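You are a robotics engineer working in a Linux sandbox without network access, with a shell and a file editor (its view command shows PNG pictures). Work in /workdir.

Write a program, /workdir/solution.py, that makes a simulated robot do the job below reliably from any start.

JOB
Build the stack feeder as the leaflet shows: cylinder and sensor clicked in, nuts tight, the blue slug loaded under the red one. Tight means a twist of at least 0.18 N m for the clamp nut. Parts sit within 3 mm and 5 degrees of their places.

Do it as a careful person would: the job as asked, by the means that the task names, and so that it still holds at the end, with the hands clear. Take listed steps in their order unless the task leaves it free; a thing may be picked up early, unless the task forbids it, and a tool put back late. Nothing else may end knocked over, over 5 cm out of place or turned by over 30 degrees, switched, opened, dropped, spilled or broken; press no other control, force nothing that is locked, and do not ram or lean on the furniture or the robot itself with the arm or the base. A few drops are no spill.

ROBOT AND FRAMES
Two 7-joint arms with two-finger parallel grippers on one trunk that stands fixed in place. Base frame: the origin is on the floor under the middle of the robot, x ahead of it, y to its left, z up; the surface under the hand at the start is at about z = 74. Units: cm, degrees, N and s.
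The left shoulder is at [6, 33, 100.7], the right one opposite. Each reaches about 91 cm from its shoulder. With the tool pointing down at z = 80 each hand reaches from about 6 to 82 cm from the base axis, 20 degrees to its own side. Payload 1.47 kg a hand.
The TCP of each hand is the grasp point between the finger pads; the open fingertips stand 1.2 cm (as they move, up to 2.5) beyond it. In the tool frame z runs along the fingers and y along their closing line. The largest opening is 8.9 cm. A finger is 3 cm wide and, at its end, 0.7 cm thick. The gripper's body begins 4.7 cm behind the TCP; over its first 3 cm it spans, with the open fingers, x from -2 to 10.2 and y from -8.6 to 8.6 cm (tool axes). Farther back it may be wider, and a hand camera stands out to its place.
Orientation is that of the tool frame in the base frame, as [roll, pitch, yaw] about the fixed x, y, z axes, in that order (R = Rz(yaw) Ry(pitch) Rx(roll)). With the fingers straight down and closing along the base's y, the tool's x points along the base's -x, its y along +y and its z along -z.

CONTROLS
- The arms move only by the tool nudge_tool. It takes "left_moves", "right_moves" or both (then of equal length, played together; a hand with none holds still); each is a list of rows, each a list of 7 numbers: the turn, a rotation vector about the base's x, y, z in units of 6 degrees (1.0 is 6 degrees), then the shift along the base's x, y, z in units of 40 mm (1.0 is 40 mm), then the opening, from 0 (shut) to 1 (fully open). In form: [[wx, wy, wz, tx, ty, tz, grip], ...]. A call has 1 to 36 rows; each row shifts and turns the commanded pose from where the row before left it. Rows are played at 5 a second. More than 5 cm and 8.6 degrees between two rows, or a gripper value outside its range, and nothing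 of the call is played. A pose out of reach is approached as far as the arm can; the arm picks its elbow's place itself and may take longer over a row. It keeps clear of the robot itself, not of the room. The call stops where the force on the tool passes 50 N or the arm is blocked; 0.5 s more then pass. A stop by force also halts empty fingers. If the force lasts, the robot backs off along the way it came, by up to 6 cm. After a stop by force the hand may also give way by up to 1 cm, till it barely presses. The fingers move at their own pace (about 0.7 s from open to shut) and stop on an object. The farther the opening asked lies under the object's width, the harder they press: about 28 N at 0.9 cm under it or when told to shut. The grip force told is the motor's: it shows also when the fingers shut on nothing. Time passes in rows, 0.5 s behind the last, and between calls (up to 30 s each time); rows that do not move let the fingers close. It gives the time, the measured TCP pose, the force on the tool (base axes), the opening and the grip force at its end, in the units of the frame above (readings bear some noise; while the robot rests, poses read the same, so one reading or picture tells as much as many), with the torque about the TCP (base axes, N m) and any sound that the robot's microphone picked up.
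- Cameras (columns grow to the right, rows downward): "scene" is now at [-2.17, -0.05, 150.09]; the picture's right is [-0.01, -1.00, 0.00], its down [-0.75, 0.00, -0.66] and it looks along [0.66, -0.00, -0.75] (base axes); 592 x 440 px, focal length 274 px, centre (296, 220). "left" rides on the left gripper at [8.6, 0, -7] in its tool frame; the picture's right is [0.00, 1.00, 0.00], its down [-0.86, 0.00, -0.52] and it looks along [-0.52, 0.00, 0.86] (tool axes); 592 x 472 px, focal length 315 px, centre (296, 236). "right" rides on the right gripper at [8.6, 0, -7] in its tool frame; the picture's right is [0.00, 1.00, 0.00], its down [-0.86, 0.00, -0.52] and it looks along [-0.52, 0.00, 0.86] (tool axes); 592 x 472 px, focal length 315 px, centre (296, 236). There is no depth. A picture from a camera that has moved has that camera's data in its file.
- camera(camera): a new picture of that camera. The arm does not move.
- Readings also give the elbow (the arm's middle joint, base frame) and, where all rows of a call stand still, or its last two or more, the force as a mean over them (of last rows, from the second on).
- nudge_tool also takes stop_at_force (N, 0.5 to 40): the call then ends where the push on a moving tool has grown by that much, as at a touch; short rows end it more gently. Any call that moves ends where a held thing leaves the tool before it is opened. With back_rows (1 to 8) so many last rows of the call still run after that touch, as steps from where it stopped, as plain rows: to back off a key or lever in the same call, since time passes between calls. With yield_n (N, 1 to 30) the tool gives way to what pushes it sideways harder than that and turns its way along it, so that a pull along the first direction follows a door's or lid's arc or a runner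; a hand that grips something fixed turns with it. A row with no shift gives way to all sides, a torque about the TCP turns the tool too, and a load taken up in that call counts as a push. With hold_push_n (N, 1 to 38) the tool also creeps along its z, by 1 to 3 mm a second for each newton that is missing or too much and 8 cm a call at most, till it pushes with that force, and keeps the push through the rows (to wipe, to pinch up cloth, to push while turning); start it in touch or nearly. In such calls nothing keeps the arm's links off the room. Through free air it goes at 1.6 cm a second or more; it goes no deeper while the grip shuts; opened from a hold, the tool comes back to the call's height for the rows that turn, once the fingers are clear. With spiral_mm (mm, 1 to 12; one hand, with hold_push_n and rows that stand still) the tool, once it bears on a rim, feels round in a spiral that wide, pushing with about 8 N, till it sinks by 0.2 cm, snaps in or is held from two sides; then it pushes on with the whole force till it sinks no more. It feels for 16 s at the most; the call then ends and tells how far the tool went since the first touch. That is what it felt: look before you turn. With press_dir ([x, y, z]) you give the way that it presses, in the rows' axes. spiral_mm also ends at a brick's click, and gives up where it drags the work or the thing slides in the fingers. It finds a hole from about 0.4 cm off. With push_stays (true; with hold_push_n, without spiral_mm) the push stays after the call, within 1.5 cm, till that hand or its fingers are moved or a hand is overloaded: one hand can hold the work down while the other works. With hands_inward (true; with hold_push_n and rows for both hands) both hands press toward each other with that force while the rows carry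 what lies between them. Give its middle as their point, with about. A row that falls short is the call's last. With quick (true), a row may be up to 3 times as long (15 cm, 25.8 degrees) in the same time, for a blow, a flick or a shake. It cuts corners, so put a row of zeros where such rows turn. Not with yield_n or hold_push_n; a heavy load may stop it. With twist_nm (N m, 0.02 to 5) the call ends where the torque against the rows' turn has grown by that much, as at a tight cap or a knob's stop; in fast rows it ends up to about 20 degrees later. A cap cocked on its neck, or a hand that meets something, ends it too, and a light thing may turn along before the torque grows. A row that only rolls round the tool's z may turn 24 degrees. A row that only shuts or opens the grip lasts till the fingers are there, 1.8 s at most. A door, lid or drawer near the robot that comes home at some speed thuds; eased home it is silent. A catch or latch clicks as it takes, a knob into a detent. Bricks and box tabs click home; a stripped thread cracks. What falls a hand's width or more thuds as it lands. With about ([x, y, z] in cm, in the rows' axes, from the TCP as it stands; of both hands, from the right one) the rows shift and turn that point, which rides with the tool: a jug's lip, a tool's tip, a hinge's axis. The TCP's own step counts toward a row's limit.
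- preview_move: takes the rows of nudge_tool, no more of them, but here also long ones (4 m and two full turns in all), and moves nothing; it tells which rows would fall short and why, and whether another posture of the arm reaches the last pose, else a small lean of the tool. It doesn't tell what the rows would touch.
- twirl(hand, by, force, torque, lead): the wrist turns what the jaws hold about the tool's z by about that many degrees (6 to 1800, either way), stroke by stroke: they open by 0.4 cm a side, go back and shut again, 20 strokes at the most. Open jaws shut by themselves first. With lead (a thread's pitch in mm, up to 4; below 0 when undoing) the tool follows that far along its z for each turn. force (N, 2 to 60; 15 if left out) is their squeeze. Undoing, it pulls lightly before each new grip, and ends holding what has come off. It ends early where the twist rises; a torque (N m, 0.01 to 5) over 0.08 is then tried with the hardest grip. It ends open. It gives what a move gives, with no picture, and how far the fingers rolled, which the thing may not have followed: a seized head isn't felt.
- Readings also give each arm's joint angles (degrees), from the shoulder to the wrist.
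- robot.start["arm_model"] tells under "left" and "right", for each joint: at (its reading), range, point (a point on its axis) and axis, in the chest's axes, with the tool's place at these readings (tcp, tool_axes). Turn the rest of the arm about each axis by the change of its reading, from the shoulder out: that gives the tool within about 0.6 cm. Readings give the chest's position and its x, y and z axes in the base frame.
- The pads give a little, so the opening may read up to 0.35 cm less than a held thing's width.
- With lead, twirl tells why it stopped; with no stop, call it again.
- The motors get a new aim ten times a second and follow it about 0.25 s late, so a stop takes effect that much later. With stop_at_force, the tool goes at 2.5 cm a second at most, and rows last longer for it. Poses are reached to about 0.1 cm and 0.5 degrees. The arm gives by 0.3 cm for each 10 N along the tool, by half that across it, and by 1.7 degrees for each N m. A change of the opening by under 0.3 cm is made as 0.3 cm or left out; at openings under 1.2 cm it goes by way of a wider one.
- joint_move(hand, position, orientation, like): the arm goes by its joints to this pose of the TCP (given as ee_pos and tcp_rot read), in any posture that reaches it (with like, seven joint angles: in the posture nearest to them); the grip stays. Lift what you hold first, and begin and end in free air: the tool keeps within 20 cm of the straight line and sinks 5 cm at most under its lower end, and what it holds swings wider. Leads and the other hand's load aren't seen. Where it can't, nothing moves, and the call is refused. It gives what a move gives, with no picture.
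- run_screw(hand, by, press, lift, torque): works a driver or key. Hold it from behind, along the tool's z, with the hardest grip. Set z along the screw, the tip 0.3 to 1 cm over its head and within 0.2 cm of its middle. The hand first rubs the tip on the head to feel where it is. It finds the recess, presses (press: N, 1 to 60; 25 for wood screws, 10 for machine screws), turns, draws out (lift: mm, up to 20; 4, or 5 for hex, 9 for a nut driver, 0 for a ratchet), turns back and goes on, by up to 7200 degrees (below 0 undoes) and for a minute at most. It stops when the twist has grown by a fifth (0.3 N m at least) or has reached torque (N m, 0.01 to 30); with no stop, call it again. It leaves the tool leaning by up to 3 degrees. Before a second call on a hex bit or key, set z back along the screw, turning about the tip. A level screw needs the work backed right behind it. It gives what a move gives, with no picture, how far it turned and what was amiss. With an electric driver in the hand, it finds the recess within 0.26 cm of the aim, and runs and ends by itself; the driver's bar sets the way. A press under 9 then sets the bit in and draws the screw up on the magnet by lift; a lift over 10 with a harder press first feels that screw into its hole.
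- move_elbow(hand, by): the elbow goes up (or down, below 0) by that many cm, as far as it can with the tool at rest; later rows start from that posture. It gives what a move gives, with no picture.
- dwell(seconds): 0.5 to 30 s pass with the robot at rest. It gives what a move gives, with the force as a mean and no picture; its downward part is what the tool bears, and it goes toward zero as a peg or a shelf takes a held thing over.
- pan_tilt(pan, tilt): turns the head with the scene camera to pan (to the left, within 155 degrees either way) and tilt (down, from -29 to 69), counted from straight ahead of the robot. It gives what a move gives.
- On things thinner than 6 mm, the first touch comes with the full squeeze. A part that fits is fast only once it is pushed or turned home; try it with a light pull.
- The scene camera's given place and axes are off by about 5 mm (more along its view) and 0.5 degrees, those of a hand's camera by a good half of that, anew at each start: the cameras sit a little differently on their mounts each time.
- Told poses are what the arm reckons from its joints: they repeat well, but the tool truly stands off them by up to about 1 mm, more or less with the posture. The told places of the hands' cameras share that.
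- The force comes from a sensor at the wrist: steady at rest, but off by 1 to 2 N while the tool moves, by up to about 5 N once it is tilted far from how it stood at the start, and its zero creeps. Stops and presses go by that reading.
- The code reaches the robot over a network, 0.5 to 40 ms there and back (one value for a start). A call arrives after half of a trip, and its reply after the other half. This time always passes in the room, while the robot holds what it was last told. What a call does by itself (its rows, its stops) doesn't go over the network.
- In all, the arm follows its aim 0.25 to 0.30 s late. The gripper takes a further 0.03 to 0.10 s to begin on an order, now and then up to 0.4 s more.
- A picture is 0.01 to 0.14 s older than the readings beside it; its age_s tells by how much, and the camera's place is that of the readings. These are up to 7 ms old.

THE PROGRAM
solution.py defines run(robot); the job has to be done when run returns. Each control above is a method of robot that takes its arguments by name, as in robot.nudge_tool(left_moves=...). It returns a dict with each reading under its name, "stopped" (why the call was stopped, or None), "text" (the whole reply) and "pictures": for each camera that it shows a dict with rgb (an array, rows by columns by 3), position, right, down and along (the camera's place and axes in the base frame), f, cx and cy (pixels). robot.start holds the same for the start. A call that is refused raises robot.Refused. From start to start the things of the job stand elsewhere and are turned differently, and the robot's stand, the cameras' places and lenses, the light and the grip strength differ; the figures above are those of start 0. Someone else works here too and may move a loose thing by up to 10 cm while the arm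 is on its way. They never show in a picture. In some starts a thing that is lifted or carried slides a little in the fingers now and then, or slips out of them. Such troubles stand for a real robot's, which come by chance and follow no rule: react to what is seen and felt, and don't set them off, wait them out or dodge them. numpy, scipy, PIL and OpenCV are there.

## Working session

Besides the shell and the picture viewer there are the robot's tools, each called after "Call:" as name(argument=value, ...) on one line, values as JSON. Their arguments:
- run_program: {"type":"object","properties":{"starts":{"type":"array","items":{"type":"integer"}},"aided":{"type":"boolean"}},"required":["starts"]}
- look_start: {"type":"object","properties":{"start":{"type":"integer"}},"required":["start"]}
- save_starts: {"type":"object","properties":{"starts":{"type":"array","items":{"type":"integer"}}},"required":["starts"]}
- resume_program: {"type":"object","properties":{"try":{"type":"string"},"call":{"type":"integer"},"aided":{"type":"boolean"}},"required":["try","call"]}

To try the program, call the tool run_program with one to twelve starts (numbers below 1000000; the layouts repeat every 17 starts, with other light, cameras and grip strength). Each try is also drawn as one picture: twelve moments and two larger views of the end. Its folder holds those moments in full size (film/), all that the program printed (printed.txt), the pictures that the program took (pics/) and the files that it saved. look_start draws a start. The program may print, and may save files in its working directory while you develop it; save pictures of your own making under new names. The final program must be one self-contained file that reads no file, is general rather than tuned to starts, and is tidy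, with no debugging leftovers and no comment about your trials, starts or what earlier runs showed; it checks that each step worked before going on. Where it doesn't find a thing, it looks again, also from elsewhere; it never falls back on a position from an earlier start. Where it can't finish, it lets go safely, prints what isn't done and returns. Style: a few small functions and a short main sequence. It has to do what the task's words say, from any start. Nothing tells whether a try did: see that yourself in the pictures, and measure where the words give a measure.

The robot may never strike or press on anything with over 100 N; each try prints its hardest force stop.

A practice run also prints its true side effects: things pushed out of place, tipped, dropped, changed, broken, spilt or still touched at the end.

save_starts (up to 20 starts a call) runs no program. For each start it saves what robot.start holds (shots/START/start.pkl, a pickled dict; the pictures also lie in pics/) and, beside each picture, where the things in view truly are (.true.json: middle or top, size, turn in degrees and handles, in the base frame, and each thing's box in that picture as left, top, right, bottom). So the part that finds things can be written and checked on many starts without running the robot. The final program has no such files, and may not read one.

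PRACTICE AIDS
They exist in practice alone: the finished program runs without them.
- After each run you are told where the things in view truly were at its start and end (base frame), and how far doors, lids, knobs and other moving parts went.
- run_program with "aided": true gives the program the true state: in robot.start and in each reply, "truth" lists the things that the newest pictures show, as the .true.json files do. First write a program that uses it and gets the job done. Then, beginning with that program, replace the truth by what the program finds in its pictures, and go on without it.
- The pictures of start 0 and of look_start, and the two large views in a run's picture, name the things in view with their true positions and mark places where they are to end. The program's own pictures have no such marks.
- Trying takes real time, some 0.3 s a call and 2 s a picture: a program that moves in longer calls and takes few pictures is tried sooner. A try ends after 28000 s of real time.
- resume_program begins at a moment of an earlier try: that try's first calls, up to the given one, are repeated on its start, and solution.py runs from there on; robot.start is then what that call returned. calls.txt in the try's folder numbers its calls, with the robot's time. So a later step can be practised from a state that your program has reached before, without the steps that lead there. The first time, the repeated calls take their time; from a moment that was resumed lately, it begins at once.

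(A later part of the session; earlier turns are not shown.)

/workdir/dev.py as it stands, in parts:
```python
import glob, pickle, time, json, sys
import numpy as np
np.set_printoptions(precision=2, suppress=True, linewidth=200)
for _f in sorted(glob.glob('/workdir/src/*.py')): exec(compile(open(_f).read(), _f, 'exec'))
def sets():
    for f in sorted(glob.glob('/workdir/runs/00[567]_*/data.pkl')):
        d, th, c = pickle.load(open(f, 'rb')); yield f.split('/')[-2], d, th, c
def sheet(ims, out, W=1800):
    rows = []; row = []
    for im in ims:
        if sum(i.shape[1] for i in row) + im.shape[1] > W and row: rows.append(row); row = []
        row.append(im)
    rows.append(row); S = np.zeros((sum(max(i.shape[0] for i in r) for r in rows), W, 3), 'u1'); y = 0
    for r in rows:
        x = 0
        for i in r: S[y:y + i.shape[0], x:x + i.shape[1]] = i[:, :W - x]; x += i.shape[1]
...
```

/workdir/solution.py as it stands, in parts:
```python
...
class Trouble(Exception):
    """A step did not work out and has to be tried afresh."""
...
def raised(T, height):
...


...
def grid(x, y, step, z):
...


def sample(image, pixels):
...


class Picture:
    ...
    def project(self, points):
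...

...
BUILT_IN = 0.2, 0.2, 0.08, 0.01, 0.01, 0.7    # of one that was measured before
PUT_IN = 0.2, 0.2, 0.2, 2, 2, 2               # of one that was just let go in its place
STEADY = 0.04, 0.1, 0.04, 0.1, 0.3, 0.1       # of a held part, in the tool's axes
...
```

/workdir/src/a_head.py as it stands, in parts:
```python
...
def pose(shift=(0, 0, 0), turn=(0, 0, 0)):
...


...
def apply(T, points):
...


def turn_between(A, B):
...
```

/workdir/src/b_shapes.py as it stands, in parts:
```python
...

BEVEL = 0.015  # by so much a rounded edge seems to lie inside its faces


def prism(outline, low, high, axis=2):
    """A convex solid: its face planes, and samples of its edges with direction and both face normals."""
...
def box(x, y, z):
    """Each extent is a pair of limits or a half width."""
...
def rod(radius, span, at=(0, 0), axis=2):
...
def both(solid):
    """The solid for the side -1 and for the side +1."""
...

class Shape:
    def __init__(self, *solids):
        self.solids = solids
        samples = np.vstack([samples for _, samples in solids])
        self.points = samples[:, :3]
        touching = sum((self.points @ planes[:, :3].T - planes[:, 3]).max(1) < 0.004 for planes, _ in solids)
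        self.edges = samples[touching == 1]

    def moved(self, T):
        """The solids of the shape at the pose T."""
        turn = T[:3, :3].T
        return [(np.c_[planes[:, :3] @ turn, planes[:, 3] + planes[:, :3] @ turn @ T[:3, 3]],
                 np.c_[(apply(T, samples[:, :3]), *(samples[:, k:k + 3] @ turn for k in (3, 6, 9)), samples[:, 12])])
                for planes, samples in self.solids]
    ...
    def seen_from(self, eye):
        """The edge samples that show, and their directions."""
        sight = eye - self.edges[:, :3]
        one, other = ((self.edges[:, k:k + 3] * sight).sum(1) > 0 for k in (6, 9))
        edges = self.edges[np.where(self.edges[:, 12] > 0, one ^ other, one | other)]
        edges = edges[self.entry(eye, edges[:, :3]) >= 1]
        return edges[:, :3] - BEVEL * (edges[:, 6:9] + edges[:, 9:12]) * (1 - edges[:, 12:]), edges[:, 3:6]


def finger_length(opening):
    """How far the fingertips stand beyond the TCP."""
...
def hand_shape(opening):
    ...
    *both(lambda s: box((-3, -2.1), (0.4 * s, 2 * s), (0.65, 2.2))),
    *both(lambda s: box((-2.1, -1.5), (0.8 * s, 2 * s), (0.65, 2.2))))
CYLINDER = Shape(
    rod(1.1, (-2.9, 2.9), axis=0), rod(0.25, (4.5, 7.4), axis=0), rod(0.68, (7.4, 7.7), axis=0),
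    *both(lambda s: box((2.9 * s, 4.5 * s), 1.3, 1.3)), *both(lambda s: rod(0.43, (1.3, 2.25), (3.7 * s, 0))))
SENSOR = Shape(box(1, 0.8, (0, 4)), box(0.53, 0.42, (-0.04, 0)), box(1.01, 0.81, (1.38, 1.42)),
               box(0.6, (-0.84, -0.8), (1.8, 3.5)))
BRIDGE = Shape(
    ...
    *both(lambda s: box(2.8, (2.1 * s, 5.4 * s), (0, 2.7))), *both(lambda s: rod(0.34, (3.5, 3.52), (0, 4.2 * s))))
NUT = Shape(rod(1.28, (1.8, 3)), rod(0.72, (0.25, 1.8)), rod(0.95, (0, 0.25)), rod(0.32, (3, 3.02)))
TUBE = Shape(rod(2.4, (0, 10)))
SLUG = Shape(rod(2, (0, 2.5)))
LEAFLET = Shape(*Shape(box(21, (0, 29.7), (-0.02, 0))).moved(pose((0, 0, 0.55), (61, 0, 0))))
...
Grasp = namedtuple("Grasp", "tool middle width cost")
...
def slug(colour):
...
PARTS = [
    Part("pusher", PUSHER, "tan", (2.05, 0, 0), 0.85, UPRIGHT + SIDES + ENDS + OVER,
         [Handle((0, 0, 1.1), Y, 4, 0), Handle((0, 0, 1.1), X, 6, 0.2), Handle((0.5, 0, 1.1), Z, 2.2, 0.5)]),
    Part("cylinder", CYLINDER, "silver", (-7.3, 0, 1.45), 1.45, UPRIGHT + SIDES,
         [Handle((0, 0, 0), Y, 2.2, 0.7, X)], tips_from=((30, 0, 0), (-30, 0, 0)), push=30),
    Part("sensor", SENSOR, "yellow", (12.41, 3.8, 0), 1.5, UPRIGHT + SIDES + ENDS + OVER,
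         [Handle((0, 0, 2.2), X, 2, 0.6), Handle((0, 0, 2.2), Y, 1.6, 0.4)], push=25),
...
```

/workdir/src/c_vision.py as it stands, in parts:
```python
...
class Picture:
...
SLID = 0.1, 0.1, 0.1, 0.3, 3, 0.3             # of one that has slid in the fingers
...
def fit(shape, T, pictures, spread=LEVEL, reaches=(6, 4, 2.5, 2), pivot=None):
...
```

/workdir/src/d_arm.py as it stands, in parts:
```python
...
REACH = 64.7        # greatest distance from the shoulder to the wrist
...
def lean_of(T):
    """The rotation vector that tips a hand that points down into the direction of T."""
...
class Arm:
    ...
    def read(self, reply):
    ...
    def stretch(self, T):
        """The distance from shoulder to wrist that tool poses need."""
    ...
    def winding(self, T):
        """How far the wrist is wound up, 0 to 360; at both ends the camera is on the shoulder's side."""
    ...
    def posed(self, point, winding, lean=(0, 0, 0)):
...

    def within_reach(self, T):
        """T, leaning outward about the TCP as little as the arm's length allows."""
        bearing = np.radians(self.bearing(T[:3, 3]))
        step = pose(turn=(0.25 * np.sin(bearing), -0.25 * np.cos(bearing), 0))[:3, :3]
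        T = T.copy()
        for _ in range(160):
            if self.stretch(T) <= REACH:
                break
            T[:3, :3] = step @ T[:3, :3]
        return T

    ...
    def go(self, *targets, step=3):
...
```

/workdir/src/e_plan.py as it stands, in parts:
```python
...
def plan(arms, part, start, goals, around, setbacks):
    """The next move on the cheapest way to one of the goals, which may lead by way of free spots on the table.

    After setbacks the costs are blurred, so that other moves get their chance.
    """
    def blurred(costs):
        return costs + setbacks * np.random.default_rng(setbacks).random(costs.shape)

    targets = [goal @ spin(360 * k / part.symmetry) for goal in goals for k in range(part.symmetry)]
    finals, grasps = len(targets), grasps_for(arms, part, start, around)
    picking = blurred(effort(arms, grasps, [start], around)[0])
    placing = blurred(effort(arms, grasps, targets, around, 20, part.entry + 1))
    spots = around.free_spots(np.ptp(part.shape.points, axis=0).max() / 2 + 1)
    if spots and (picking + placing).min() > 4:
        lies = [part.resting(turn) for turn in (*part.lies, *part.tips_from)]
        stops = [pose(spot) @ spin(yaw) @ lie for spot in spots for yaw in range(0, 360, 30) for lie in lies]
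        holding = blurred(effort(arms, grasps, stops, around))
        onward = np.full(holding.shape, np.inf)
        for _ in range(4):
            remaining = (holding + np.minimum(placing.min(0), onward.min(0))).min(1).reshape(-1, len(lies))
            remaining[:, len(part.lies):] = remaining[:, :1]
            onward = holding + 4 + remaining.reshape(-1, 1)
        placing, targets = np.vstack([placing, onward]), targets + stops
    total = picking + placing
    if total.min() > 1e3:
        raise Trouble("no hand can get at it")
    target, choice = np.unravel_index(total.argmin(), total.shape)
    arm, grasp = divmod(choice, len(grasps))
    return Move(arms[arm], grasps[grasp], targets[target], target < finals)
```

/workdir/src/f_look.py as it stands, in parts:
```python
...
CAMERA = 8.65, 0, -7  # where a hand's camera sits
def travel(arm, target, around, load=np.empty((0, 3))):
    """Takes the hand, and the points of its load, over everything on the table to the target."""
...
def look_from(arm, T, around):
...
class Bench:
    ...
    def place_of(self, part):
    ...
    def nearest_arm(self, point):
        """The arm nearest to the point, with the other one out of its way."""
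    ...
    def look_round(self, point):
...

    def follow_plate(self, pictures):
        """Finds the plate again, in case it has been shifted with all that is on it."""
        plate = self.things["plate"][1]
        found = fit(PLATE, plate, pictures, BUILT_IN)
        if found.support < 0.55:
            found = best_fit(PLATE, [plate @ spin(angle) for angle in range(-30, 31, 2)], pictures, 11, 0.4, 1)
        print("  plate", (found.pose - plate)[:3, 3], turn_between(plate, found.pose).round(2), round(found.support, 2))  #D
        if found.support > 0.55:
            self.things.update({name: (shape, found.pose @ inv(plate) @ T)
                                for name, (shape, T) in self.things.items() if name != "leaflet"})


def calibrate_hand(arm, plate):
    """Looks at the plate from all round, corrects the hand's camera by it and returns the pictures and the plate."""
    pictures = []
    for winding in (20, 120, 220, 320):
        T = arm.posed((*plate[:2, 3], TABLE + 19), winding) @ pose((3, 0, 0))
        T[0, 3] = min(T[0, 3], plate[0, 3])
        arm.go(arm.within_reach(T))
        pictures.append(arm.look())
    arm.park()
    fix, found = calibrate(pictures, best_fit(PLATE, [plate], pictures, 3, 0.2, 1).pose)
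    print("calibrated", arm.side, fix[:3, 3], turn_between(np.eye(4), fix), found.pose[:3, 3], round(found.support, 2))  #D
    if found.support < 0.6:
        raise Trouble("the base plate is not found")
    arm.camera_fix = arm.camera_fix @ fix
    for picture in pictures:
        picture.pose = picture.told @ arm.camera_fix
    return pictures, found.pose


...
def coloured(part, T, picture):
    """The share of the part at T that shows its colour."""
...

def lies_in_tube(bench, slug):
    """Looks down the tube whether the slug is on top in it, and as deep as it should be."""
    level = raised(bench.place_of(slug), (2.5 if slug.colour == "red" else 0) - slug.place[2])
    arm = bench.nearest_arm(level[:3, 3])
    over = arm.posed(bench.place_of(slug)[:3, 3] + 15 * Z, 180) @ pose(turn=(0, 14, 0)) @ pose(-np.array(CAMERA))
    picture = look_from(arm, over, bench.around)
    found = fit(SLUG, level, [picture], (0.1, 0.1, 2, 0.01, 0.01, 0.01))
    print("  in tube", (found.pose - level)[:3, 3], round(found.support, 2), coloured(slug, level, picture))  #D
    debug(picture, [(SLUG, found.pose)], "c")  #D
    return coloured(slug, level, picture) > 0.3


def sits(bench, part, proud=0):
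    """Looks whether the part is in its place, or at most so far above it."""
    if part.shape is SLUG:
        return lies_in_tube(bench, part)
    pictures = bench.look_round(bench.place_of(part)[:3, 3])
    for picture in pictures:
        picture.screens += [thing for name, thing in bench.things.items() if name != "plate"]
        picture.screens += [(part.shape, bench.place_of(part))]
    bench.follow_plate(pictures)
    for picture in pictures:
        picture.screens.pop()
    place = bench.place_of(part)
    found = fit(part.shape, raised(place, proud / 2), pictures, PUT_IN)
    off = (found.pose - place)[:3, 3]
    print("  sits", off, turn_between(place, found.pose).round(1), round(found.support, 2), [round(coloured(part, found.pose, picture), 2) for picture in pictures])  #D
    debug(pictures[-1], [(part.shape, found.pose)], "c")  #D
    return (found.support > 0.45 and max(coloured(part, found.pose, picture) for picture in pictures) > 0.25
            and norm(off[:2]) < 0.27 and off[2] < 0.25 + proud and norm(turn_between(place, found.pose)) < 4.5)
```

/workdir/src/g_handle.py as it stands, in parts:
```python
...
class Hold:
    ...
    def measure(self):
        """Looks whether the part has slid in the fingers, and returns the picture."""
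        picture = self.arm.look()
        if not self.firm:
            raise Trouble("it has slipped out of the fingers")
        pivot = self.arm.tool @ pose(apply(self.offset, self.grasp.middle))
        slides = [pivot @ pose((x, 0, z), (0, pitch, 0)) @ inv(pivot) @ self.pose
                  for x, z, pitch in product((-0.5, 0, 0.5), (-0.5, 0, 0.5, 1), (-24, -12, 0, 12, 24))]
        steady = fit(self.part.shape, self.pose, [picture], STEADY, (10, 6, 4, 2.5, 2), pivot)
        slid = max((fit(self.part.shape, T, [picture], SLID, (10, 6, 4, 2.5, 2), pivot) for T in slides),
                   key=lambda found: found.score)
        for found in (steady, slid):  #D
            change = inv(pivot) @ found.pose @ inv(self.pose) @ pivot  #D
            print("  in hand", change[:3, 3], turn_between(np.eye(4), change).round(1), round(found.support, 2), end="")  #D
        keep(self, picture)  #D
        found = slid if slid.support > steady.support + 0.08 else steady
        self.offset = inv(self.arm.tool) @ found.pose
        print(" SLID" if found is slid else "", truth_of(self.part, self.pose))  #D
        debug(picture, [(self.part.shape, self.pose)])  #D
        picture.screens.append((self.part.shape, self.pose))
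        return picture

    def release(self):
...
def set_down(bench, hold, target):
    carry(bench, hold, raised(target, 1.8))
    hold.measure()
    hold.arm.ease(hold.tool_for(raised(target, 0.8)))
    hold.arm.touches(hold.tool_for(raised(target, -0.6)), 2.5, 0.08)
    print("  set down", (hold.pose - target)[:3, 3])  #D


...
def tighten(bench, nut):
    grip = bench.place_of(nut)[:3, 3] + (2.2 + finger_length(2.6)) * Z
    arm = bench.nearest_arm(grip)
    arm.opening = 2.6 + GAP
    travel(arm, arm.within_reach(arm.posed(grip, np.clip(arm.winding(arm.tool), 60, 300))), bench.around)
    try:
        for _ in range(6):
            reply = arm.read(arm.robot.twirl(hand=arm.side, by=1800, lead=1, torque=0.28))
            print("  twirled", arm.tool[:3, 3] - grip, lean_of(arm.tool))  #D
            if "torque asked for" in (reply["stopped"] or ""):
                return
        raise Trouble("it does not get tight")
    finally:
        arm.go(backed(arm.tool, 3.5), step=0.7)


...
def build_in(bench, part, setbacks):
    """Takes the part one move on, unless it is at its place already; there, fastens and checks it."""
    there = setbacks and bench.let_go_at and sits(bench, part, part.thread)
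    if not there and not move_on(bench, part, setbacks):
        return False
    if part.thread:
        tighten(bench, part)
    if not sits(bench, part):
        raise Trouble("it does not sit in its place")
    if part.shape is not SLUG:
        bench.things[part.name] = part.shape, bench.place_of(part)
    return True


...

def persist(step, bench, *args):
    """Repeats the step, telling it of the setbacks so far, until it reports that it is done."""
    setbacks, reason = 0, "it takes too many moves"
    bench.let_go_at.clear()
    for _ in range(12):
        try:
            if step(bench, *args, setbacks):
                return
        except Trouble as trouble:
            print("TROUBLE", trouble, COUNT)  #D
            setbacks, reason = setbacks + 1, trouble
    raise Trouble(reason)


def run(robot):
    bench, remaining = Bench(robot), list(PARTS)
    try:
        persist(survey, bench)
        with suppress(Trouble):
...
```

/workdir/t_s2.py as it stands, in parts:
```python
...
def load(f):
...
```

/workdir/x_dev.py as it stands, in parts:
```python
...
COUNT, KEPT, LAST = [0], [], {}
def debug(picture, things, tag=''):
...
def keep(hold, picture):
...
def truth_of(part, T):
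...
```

View /workdir/v/a.png

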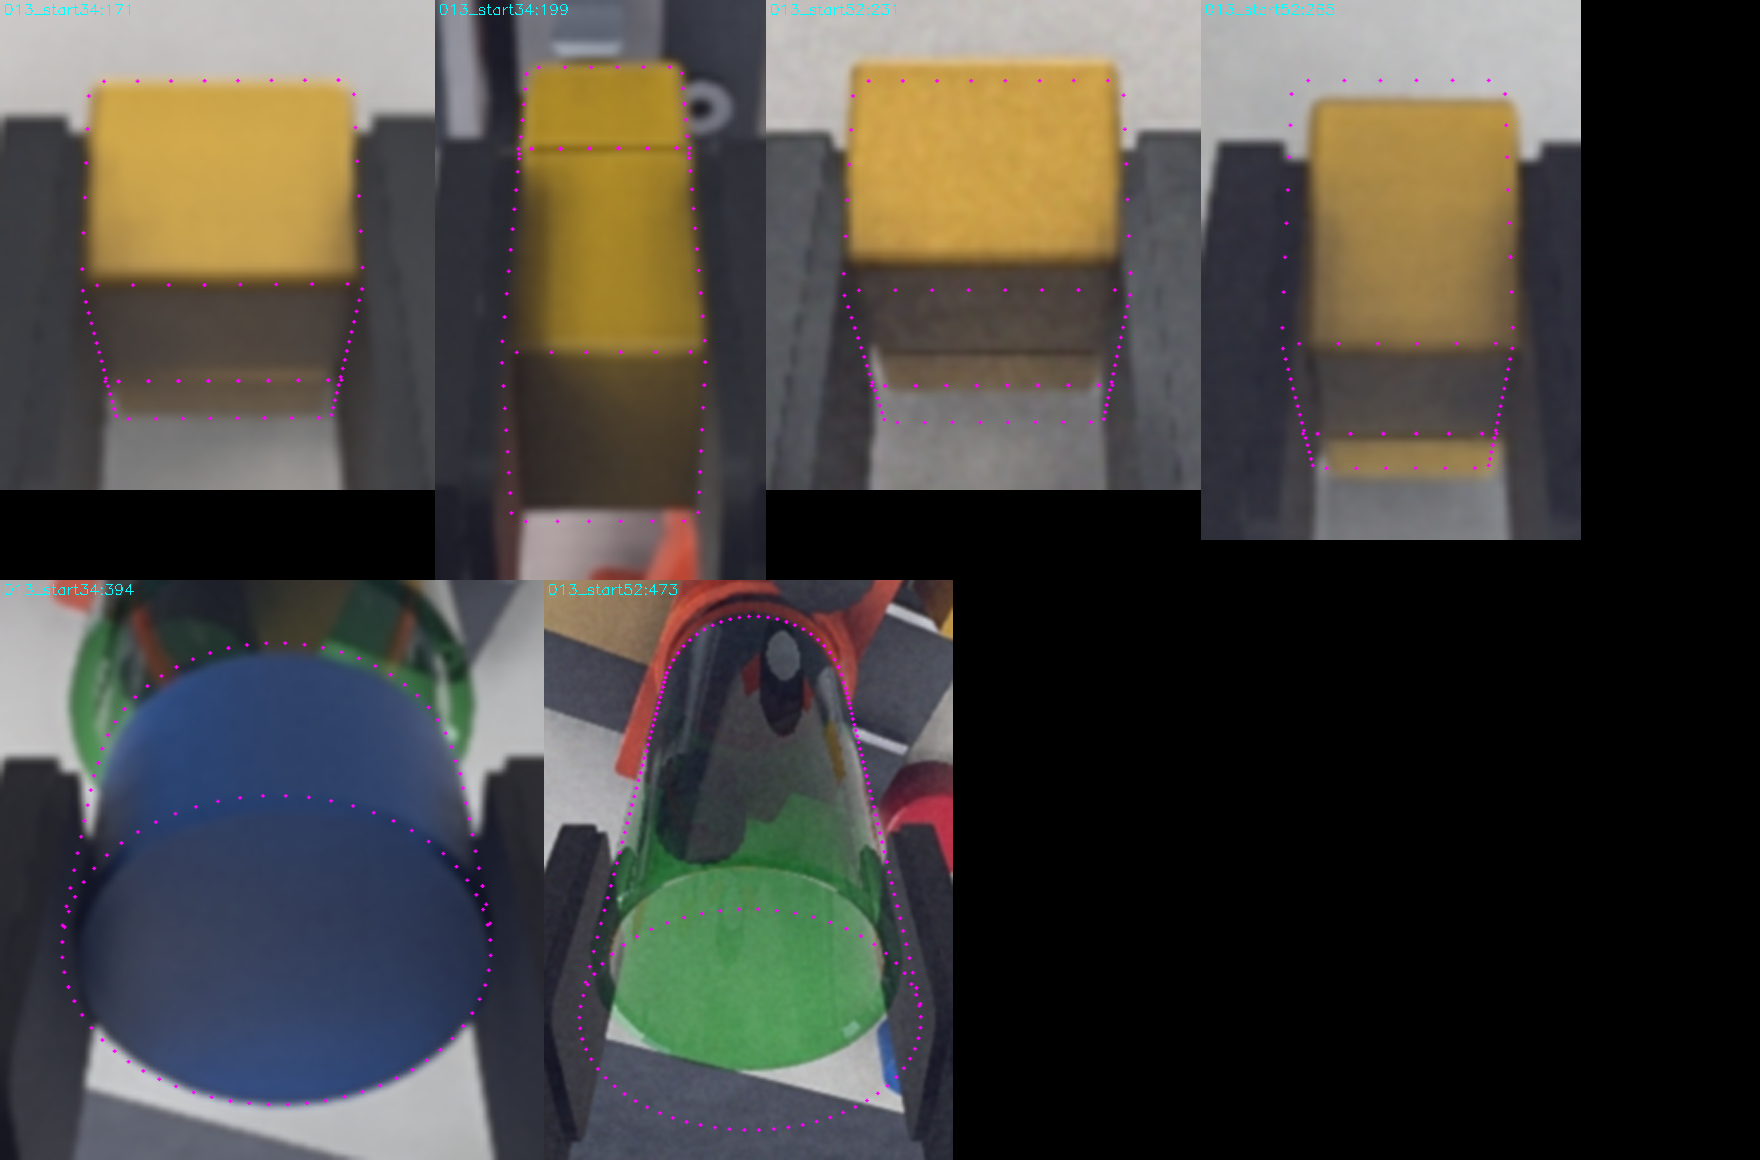

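```bash
cd /workdir && cat > t_bev.py <<'E'
from dev import *
import dev
P = {p.name: p for p in PARTS}
rows = []
for run in sys.argv[1:]:
  last = None
  for f in sorted(glob.glob(f'runs/{run}*/hold_*.pkl')):
    h = pickle.load(open(f, 'rb')); part = P[h['part']]; g = Grasp(*h['grasp']); n = int(f.split('_')[-1][:-4])
    if last is not None and n - last <= 8: continue
    offset = h['offset']; last = n
    pic = Picture(h['shot'], h['fix']); pic.screens = [(hand_shape(round(h['width'], 1)), h['tool'])]
    T = h['tool'] @ offset; pivot = h['tool'] @ pose(apply(offset, g.middle))
    s = f'{part.name[-6:]:6} {run[-2:]} {n:3}'
    for b in [0, .015, .03, .045, .06]:
        dev.BEVEL = b
        slides = [pivot @ pose((x, 0, z), (0, pitch, 0)) @ inv(pivot) @ T for x, z, pitch in product((-0.3, 0, 0.3), (-0.3, 0, 0.3), (0,))]
        q = max((fit(part.shape, S, [pic], SLID, (10, 6, 4, 2.5, 2), pivot) for S in slides), key=lambda f: f.score)
        c = inv(pivot) @ q.pose @ inv(T) @ pivot
        s += ' | %5.2f %5.2f %4.1f %.2f' % (c[0, 3], c[2, 3], turn_between(np.eye(4), c)[1], q.support)
    rows.append(s)
print('\n'.join(sorted(rows)))
E
time python t_bev.py 011_start35 013_start34 013_start52
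```

```text
ar nut 34 272 | -0.12  0.16  1.6 0.69 | -0.01  0.04  1.9 0.66 |  0.06 -0.04  2.0 0.62 |  0.19 -0.17  2.1 0.57 |  0.33 -0.30  1.9 0.56
ar nut 34 315 | -0.23  0.20  0.9 0.75 | -0.12  0.08  0.8 0.71 |  0.02 -0.06  1.0 0.64 |  0.23 -0.28  1.2 0.59 |  0.29 -0.35  1.3 0.56
ar nut 35 241 | -0.21  0.11  1.5 0.71 | -0.15  0.04  1.5 0.68 | -0.02 -0.10  1.7 0.63 |  0.12 -0.24  1.9 0.60 |  0.25 -0.38  2.2 0.60
ar nut 52 377 | -0.25  0.14  1.1 0.69 | -0.05 -0.06  0.8 0.66 |  0.06 -0.18  1.0 0.65 |  0.19 -0.32  1.1 0.64 |  0.26 -0.39  1.4 0.63
ar nut 52 420 | -0.16  0.10 -0.2 0.70 | -0.06 -0.01 -0.1 0.67 |  0.04 -0.13 -0.1 0.65 |  0.12 -0.20  0.0 0.60 |  0.27 -0.35  0.8 0.58
bridge 34 237 |  0.04  0.08 -0.2 0.62 |  0.07  0.02 -0.1 0.59 |  0.10 -0.01 -0.3 0.56 |  0.12 -0.04 -0.4 0.53 |  0.17 -0.15  0.2 0.52
bridge 35 212 |  0.05  0.06 -0.3 0.61 |  0.09  0.01 -0.2 0.58 |  0.12 -0.03 -0.2 0.54 |  0.15 -0.11  0.1 0.53 |  0.17 -0.14  0.1 0.53
bridge 52 340 | -0.20  0.00  0.1 0.62 | -0.16 -0.05  0.2 0.59 | -0.13 -0.12  0.4 0.58 | -0.10 -0.17  0.5 0.56 | -0.07 -0.21  0.5 0.55
e slug 34 396 | -0.29  0.24  1.5 0.76 | -0.21  0.15  1.6 0.77 | -0.16  0.08  1.5 0.76 | -0.08 -0.01  1.7 0.74 | -0.00 -0.04 -2.3 0.71
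e slug 52 537 | -0.10  0.72  2.1 0.82 | -0.04  0.65  2.2 0.85 |  0.02  0.58  2.2 0.84 |  0.11  0.48  2.3 0.84 |  0.17  0.41  2.3 0.81
linder 34 110 | -0.17  0.12 -0.8 0.66 | -0.12  0.05 -0.7 0.69 | -0.08  0.01 -0.6 0.68 | -0.03 -0.07 -0.1 0.66 |  0.03 -0.15  0.3 0.66
linder 34 136 | -0.09  0.08 -0.1 0.68 | -0.05  0.04  0.1 0.69 | -0.00 -0.01  0.3 0.66 |  0.03 -0.01 -0.3 0.62 |  0.03 -0.01 -0.6 0.62
linder 35  77 | -0.04  0.04  0.5 0.61 | -0.04  0.04  0.1 0.63 |  0.01 -0.05  0.5 0.63 |  0.06 -0.13  0.8 0.63 |  0.06 -0.10  0.5 0.64
linder 35 101 | -0.17  0.05  0.1 0.59 | -0.13  0.01  0.2 0.60 | -0.13  0.01  0.1 0.61 | -0.01 -0.10  0.8 0.63 |  0.02 -0.14  0.9 0.65
linder 52  88 | -0.04  0.22 -4.6 0.58 | -0.06  0.13 -2.8 0.57 | -0.03  0.00 -1.2 0.57 | -0.18  0.20 -4.2 0.60 | -0.17  0.16 -4.7 0.63
linder 52 113 |  0.01  0.11 -0.5 0.60 |  0.07  0.06 -0.2 0.59 |  0.15 -0.03  0.3 0.60 |  0.17 -0.06  0.4 0.63 |  0.19 -0.07  0.5 0.64
pusher 34  76 | -0.01  0.15 -0.3 0.84 |  0.05  0.07 -0.2 0.86 |  0.12  0.00 -0.0 0.85 |  0.18 -0.06  0.0 0.83 |  0.25 -0.15  0.2 0.80
pusher 35  49 | -0.12  0.12 -0.9 0.82 | -0.05  0.04 -0.7 0.83 | -0.02 -0.00 -0.8 0.84 |  0.05 -0.09 -0.5 0.82 |  0.11 -0.16 -0.4 0.79
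pusher 52  53 | -0.07  0.17 -0.0 0.82 | -0.02  0.11 -0.3 0.84 |  0.05  0.02  0.3 0.84 |  0.11 -0.05  0.4 0.82 |  0.16 -0.11  0.3 0.78
sensor 34 172 | -0.23 -0.05 -8.0 0.71 | -0.31  0.39 -1.0 0.71 | -0.25  0.32 -1.1 0.72 | -0.11  0.17 -0.7 0.73 |  0.03 -0.01 -0.8 0.72
sensor 34 200 | -0.26  0.35  2.0 0.82 | -0.19  0.28  1.9 0.83 | -0.09  0.17  1.8 0.84 |  0.03  0.05  1.5 0.84 |  0.11 -0.05  1.3 0.81
sensor 35 130 | -0.13  0.13  0.8 0.79 | -0.01  0.01  1.1 0.80 |  0.07 -0.08  1.2 0.80 |  0.19 -0.21  1.5 0.77 |  0.30 -0.32  1.8 0.70
sensor 35 154 | -0.39  0.20 -1.1 0.80 | -0.25  0.04 -1.0 0.80 | -0.10 -0.12 -0.8 0.80 |  0.03 -0.27 -0.7 0.80 |  0.17 -0.41 -0.6 0.79
sensor 35 180 | -0.07  0.24  0.7 0.80 | -0.00  0.17  0.9 0.81 |  0.12  0.05  0.6 0.80 |  0.24 -0.08  0.1 0.77 |  0.14 -0.01  3.2 0.74
sensor 52 148 | -0.14  0.20  1.1 0.82 | -0.07  0.11  1.3 0.84 |  0.09 -0.07  1.8 0.83 |  0.17 -0.16  2.0 0.79 |  0.29 -0.29  2.1 0.74
sensor 52 196 | -0.05  0.17  0.6 0.84 |  0.07  0.04  0.9 0.85 |  0.15 -0.04  1.0 0.84 |  0.27 -0.17  1.4 0.83 |  0.39 -0.30  1.7 0.79
sensor 52 232 | -0.15  0.47  1.8 0.75 | -0.16  0.48  0.9 0.79 | -0.13  0.44  0.4 0.82 |  0.01  0.29  0.5 0.83 |  0.15  0.13  0.6 0.83
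sensor 52 266 | -0.41  0.32 -0.9 0.79 | -0.40  0.30 -1.0 0.86 | -0.35  0.24 -1.2 0.85 | -0.21  0.09 -1.0 0.87 | -0.08 -0.05 -0.9 0.86
sensor 52 303 | -0.25  0.36  0.8 0.86 | -0.10  0.21  0.5 0.92 | -0.07  0.17  0.8 0.86 |  0.11 -0.01  0.1 0.85 |  0.18 -0.09 -0.0 0.84
tube   34  50 | -0.06  0.06 -0.3 0.86 | -0.03  0.02 -0.3 0.82 |  0.06 -0.06 -0.3 0.79 |  0.10 -0.10 -0.3 0.79 |  0.14 -0.15 -0.4 0.76
tube   34 356 | -0.02  0.05 -0.2 0.82 | -0.05  0.04  0.2 0.79 | -0.13  0.05  1.2 0.76 | -0.08 -0.01  1.1 0.79 | -0.06 -0.05  1.1 0.78
tube   52 474 |  0.42  0.14 -1.1 0.57 |  0.42  0.19 -1.0 0.59 |  0.43  0.19 -1.0 0.58 |  0.36  0.15 -2.7 0.55 |  0.05  0.89  1.9 0.67
real	0m9.332s
user	0m9.429s
sys	0m0.092s
```

```bash
cd /workdir && ls start0 start0/pics; python -c "
import json;d=json.load(open('shots/0/pics/000_scene.true.json'));print(d.keys());print([t['name'] for t in d['things']]); print([t for t in d['things'] if t['name'] not in ('feed pusher','tube bridge','stack tube','test slug','feed cylinder','light sensor','clamp nut')])"; cat > t_lean.py <<'E'
from dev import *
cal = pickle.load(open('cal.pkl', 'rb'))
class R: start = pickle.load(open('shots/0/start.pkl', 'rb'))
arms = [Arm(R, 'left'), Arm(R, 'right')]
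for (name, side), v in cal.items():
    if side == 'left':
        p = v[1]; g = (p @ pose((7.2, 4.2, 3.5)))[:3, 3] + (2.2 + finger_length(2.6)) * Z
        a = min(arms, key=lambda a: norm(g - a.shoulder)); T = a.posed(g, 180)
        print(int(name[-2:]) % 17, p[:2, 3], round(turn_between(np.eye(4), p)[2]), a.side, round(float(a.stretch(T)), 1), norm(lean_of(a.within_reach(T))).round(1))
E
python t_lean.py
```

```text
start0:
pics

start0/pics:
000_left.json
000_left.png
000_right.json
000_right.png
000_scene.json
000_scene.png
dict_keys(['time_s', 'things'])
['feed pusher', 'tube bridge', 'stack tube', 'test slug', 'test slug', 'feed cylinder', 'light sensor', 'clamp nut', 'clamp nut', 'camera tray']
[{'name': 'camera tray', 'centre': [61.5, -49.5, 75.7], 'size': [26.0, 26.0, 3.5], 'yaw': -90.0, 'tilt': 0, 'foot_top_z': [74.0, 77.5], 'box': [390, 195, 486, 256]}]
1 [69.5   0.16] -90 right 65.3 1.5
0 [64.43  5.22] -90 right 62.8 0.0
2 [59.44  0.17] -90 right 56.1 0.0
3 [64.46 -4.88] -90 right 58.9 0.0
4 [59.55  0.3 ] -90 right 56.3 0.0
5 [64.41  9.98] -90 left 62.3 0.0
6 [64.47  0.16] -90 right 60.6 0.0
7 [59.44 10.2 ] -89 left 57.9 0.0
8 [64.38  0.19] -90 right 60.6 0.0
9 [64.53 10.29] -90 left 62.3 0.0
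10 [69.47 -4.97] -90 right 63.6 0.0
12 [64.55  0.15] -90 right 60.8 0.0
14 [64.54 -4.81] -90 right 59.0 0.0
15 [59.46  5.14] -90 right 58.3 0.0
16 [69.42 10.17] -90 left 66.8 4.7
```

View /workdir/runs/013_start34/film.png

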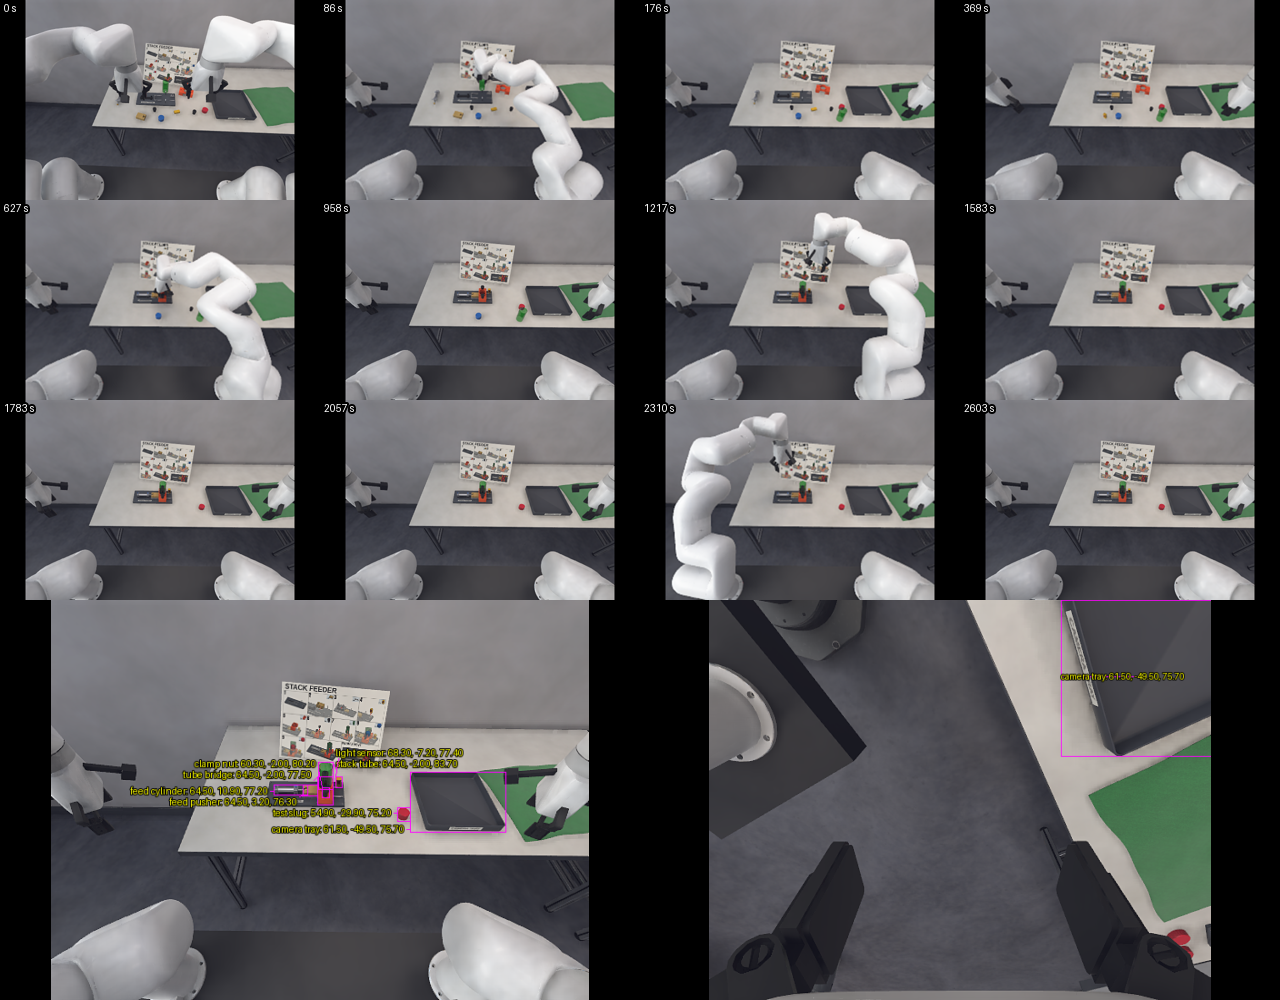

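```bash
cd /workdir && cat > ed.py <<'E'
def edit(p, *pairs):
    s = open(p).read()
    for a, b in pairs:
        assert s.count(a) == 1, (p, a, s.count(a))
        s = s.replace(a, b)
    open(p, 'w').write(s)
def between(p, a, b, new):
    s = open(p).read(); i = s.index(a); j = s.index(b, i) if b else len(s)
    open(p, 'w').write(s[:i] + new + s[j:])
E
python - <<'E'
from ed import *
edit('src/b_shapes.py',
('''BEVEL = 0.015  # by so much a rounded edge seems to lie inside its faces


''', ''),
('''class Shape:
    def __init__(self, *solids):
        self.solids = solids
''', '''class Shape:
    """A union of solids, whose rounded edges seem to lie inside their faces by the bevel."""

    def __init__(self, *solids, bevel=0.005):
        self.solids, self.bevel = solids, bevel
'''),
("- BEVEL * (", "- self.bevel * ("),
("    *both(lambda s: box((-2.1, -1.5), (0.8 * s, 2 * s), (0.65, 2.2))))", "    *both(lambda s: box((-2.1, -1.5), (0.8 * s, 2 * s), (0.65, 2.2))), bevel=0.025)"),
("    rod(1.1, (-2.9, 2.9), axis=0), rod(0.25, (4.5, 7.4), axis=0), rod(0.68, (7.4, 7.7), axis=0),\n    *both(lambda s: box((2.9 * s, 4.5 * s), 1.3, 1.3)), *both(lambda s: rod(0.43, (1.3, 2.25), (3.7 * s, 0))))",
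 "    rod(1.1, (-2.9, 2.9), axis=0), rod(0.25, (4.5, 7.4), axis=0), rod(0.68, (7.4, 7.7), axis=0),\n    *both(lambda s: box((2.9 * s, 4.5 * s), 1.3, 1.3)),\n    *both(lambda s: rod(0.43, (1.3, 2.25), (3.7 * s, 0))), bevel=0.02)"),
("box(0.6, (-0.84, -0.8), (1.8, 3.5)))", "box(0.6, (-0.84, -0.8), (1.8, 3.5)), bevel=0.035)"),
("rod(0.32, (3, 3.02)))", "rod(0.32, (3, 3.02)), bevel=0.015)"),
("SLUG = Shape(rod(2, (0, 2.5)))", "SLUG = Shape(rod(2, (0, 2.5)), bevel=0.04)"),
("(12.41, 3.8, 0), 1.5,", "(12.41, 3.8, 0.18), 1.3,"))

edit('src/d_arm.py',
('''    def within_reach(self, T):''', '''    def within_reach(self, T, margin=0):'''),
("if self.stretch(T) <= REACH:", "if self.stretch(T) <= REACH - margin:"))

edit('src/e_plan.py',
('''    After setbacks the costs are blurred, so that other moves get their chance.
''', '''    After repeated setbacks the costs are blurred, so that other moves get their chance.
'''),
("costs + setbacks * np.random", "costs + max(setbacks - 1, 0) * np.random"))

between('src/f_look.py', '\n    def follow_plate', '\n\ndef calibrate_hand', '')
between('src/f_look.py', 'def lies_in_tube', None, '''def lies_in_tube(bench, slug):
    """Looks down the tube whether the slug is on top in it, and as deep as it should be."""
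    mouth, red = bench.place_of(slug), slug.colour == "red"
    level = raised(mouth, 2.5 * red - slug.place[2])
    arm = bench.nearest_arm(mouth[:3, 3])
    over = arm.posed(mouth[:3, 3] + 15 * Z, 180) @ pose(turn=(0, 14, 0)) @ pose(-np.array(CAMERA))
    picture = look_from(arm, over, bench.around)
    found = fit(SLUG, level, [picture], (0.1, 0.1, 2, 0.01, 0.01, 0.01))
    top = sample(picture.image, picture.project(apply(level, grid((-1, 1), (-1, 1), 0.25, 2.5))))
    redness = (top[..., 0] - top[..., 2]).mean()
    print("  in tube", (found.pose - level)[:3, 3], round(found.support, 2), top.mean((0, 1)))  #D
    debug(picture, [(SLUG, found.pose)], "c")  #D
    return found.support > 0.5 and (found.pose - level)[2, 3] < 1.2 and (redness > 0) == red


def sits(bench, part, proud=0):
    """Looks whether the part is in its place, or at most so far above it."""
    if part.shape is SLUG:
        return lies_in_tube(bench, part)
    pictures = bench.look_round(bench.place_of(part)[:3, 3])
    for picture in pictures:
        picture.screens += [thing for name, thing in bench.things.items() if name != "plate"]
    place = fit(*bench.things["plate"], pictures, BUILT_IN).pose @ pose(part.place)
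    found = fit(part.shape, raised(place, proud / 2), pictures, PUT_IN)
    off = (found.pose - place)[:3, 3]
    print("  sits", off, turn_between(place, found.pose).round(1), round(found.support, 2), np.round([coloured(part, found.pose, picture) for picture in pictures], 2))  #D
    debug(pictures[-1], [(part.shape, found.pose)], "c")  #D
    return (found.support > 0.45 and max(coloured(part, found.pose, picture) for picture in pictures) > 0.25
            and norm(off[:2]) < 0.27 and off[2] < 0.25 + proud and norm(turn_between(place, found.pose)) < 4.5)
''')

between('src/g_handle.py', '        pivot = self.arm.tool @ pose(apply(self.offset', '        debug(picture, [(self.part.shape, self.pose)])', '''        pivot = self.arm.tool @ pose(apply(self.offset, self.grasp.middle))
        found = fit(self.part.shape, self.pose, [picture], STEADY, (10, 6, 4, 2.5, 2), pivot)
        steady = found  #D
        best = found.support + 0.08
        for x, z, pitch in product((-0.5, 0, 0.5), (-0.5, 0, 0.5, 1, 1.5), (-24, -12, 0, 12, 24)):
            T = pivot @ pose((x, 0, z), (0, pitch, 0)) @ inv(pivot) @ self.pose
            slid = fit(self.part.shape, T, [picture], SLID, (10, 6, 4, 2.5, 2), pivot)
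            sideways = norm((slid.pose @ inv(self.pose) @ pivot - pivot)[:2, 3])
            if slid.support - 0.15 * sideways > best:
                found, best = slid, slid.support - 0.15 * sideways
        for one in (steady, found)[:1 + (found is not steady)]:  #D
            change = inv(pivot) @ one.pose @ inv(self.pose) @ pivot  #D
            print("  in hand" if one is steady else " SLID", change[:3, 3], turn_between(np.eye(4), change).round(1), round(one.support, 2), end="")  #D
        keep(self, picture)  #D
        self.offset = inv(self.arm.tool) @ found.pose
        print("", truth_of(self.part, self.pose))  #D
''')
edit('src/g_handle.py',
("raised(target, -0.6)), 2.5, 0.08)", "raised(target, -1)), 2.5, 0.08)"),
('''    travel(arm, arm.within_reach(arm.posed(grip, np.clip(arm.winding(arm.tool), 60, 300))), bench.around)
    try:
        for _ in range(6):
''', '''    target = arm.within_reach(arm.posed(grip, 180), margin=0.4)
    travel(arm, target, bench.around)
    try:
        for _ in range(8):
'''),
('''                return
        raise Trouble("it does not get tight")''', '''                return
            arm.go(target)
        raise Trouble("it does not get tight")'''),
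('''    there = setbacks and bench.let_go_at and sits(bench, part, part.thread)
''', '''    near = any(norm((spot - bench.place_of(part)[:3, 3])[:2]) < 8 for spot in bench.let_go_at)
    there = setbacks and near and sits(bench, part, part.thread)
'''))
between('src/g_handle.py', 'def persist', 'def run', '''def persist(step, bench, *args):
    """Repeats the step, telling it of the setbacks in a row, until it reports that it is done."""
    setbacks = 0
    bench.let_go_at.clear()
    for _ in range(20):
        try:
            if step(bench, *args, setbacks):
                return
            setbacks = 0
        except Trouble as trouble:
            print("TROUBLE", trouble, COUNT)  #D
            setbacks += 1
            if setbacks > 6:
                raise
    raise Trouble("it takes too many moves")


''')
E
cat src/*.py x_dev.py > solution.py; python -c "import solution"; sed -n '/class Bench/,/def calibrate_hand/p' src/f_look.py | tail -22
```

```text
            if not arm.parked:
                if self.around:
                    with suppress(Trouble):
                        travel(arm, arm.posed(arm.home, np.clip(arm.winding(arm.tool), 45, 315)), self.around)
                arm.park()

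    def overview(self):
        self.withdraw(*self.arms)
        return Picture(self.robot.camera(camera="scene")["pictures"]["scene"], self.scene_fix)

    def scan(self):
        scene = self.overview()
        self.around = Surroundings(self.known, [scene])
        return scene

    def look_round(self, point):
        arm = self.nearest_arm(point)
        windings = sorted((45, 315), key=lambda winding: abs(winding - arm.winding(arm.tool)))
        return [look_at(arm, point, winding, self.around) for winding in windings]


def calibrate_hand(arm, plate):
```

Call:
run_program(starts=[50], aided=true)

```text
start 50: the program ran to its end; ended at 1244 s after 465 calls; force stops 1, the hardest at 57 N; side effects: none; picture: runs/014_start50/film.png
truly, at the start (base frame, cm): feed pusher middle [54.3, 15.7, 75.1], turned -86.0 degrees; tube bridge middle [63.2, -24.3, 76.3], turned -117.0 degrees; stack tube middle [59.2, -9.5, 79.0], turned 178.0 degrees; test slug middle [61.3, 25.4, 75.2], turned 0.0 degrees; test slug middle [55.0, 7.0, 75.2], turned 46.0 degrees; feed cylinder middle [61.4, 43.3, 75.3], turned -25.0 degrees; light sensor middle [68.2, 30.0, 74.8], turned 77.0 degrees; clamp nut middle [69.7, -12.3, 75.5], turned 55.0 degrees; clamp nut middle [49.8, -17.5, 75.5], turned 127.0 degrees
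truly, at the end (base frame, cm): feed pusher middle [69.5, 8.2, 76.3], turned -90.0 degrees; tube bridge middle [69.5, 3.0, 77.5], turned -90.0 degrees; stack tube middle [69.5, 3.1, 83.7], turned -152.0 degrees; test slug middle [69.6, 3.1, 78.9], turned 37.0 degrees; feed cylinder middle [69.5, 15.9, 77.2], turned -90.0 degrees; light sensor middle [73.3, -2.2, 77.4], turned -90.0 degrees; clamp nut middle [65.3, 3.0, 80.2], turned 46.0 degrees; clamp nut middle [73.7, 3.0, 80.2], turned 122.0 degrees; camera tray middle [66.5, -44.5, 75.7], turned -90.0 degrees

    [447 t=1217.3 nudge_tool {'stop_at_force': 5}] left joints allow a turn about the tool's z of: [210.0, -220.0] | stops so far: 1, the hardest at 57 N
    [448 t=1218.9 nudge_tool ] left joints allow a turn about the tool's z of: [210.0, -220.0] | stops so far: 1, the hardest at 57 N
  gripped 3.92 [ 0.03 -0.03  0.06] [ 0.1 -0.1 -0. ]
    [449 t=1220.1 nudge_tool ] left joints allow a turn about the tool's z of: [210.0, -220.0] | stops so far: 1, the hardest at 57 N
    [450 t=1223.1 nudge_tool ] left joints allow a turn about the tool's z of: [190.0, -180.0] | stops so far: 1, the hardest at 57 N
    [451 t=1223.8 nudge_tool {'stop_at_force': 8}] left joints allow a turn about the tool's z of: [190.0, -180.0] | stops so far: 1, the hardest at 57 N
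    [452 t=1224.9 dwell ] stops so far: 1, the hardest at 57 N
  in hand [ 0.02  0.08 -0.02] [ 0.  -0.1  0. ] 0.67 truth [-0.03  0.02  0.  ] tilt 0/0
  base [ 0.01  0.05 -0.03] [ 0.   -0.    0.05] 0.83 miss [-0.    0.16 -2.07] [ 0.1 -0.2 -0.1]
    [454 t=1226.4 nudge_tool {'stop_at_force': 8}] left joints allow a turn about the tool's z of: [190.0, -180.0] | stops so far: 1, the hardest at 57 N
    [455 t=1227.4 dwell ] stops so far: 1, the hardest at 57 N
  in hand [ 0.01  0.   -0.01] [ 0.  -0.1  0. ] 0.67 truth [-0.06  0.05 -0.05] tilt 0/0
  base [ 0.01  0.06 -0.04] [ 0.   -0.    0.09] 0.82 miss [ 0.06  0.   -1.34] [ 0.1 -0.2 -0.1]
    [457 t=1230.9 nudge_tool {'stop_at_force': 4}] left joints allow a turn about the tool's z of: [190.0, -180.0] | stops so far: 1, the hardest at 57 N
  lowered [0.04 0.04 0.02]
    [458 t=1231.9 nudge_tool ] left joints allow a turn about the tool's z of: [190.0, -180.0] | heard: thud | stops so far: 1, the hardest at 57 N
    [459 t=1233.5 nudge_tool ] left joints allow a turn about the tool's z of: [190.0, -180.0] | stops so far: 1, the hardest at 57 N
    [460 t=1235.2 nudge_tool ] left joints allow a turn about the tool's z of: [200.0, -200.0] | stops so far: 1, the hardest at 57 N
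    [461 t=1236.0 nudge_tool {'stop_at_force': 8}] left joints allow a turn about the tool's z of: [200.0, -200.0] | stops so far: 1, the hardest at 57 N
    [462 t=1237.0 dwell ] stops so far: 1, the hardest at 57 N
  in tube [ 0.01  0.17 -0.26] 0.96 [0.85 0.44 0.49]
The stack feeder is built.
    [464 t=1241.6 nudge_tool ] left joints allow a turn about the tool's z of: [260.0, -260.0] | stops so far: 1, the hardest at 57 N
    [465 t=1244.3 joint_move ] stops so far: 1, the hardest at 57 N
```

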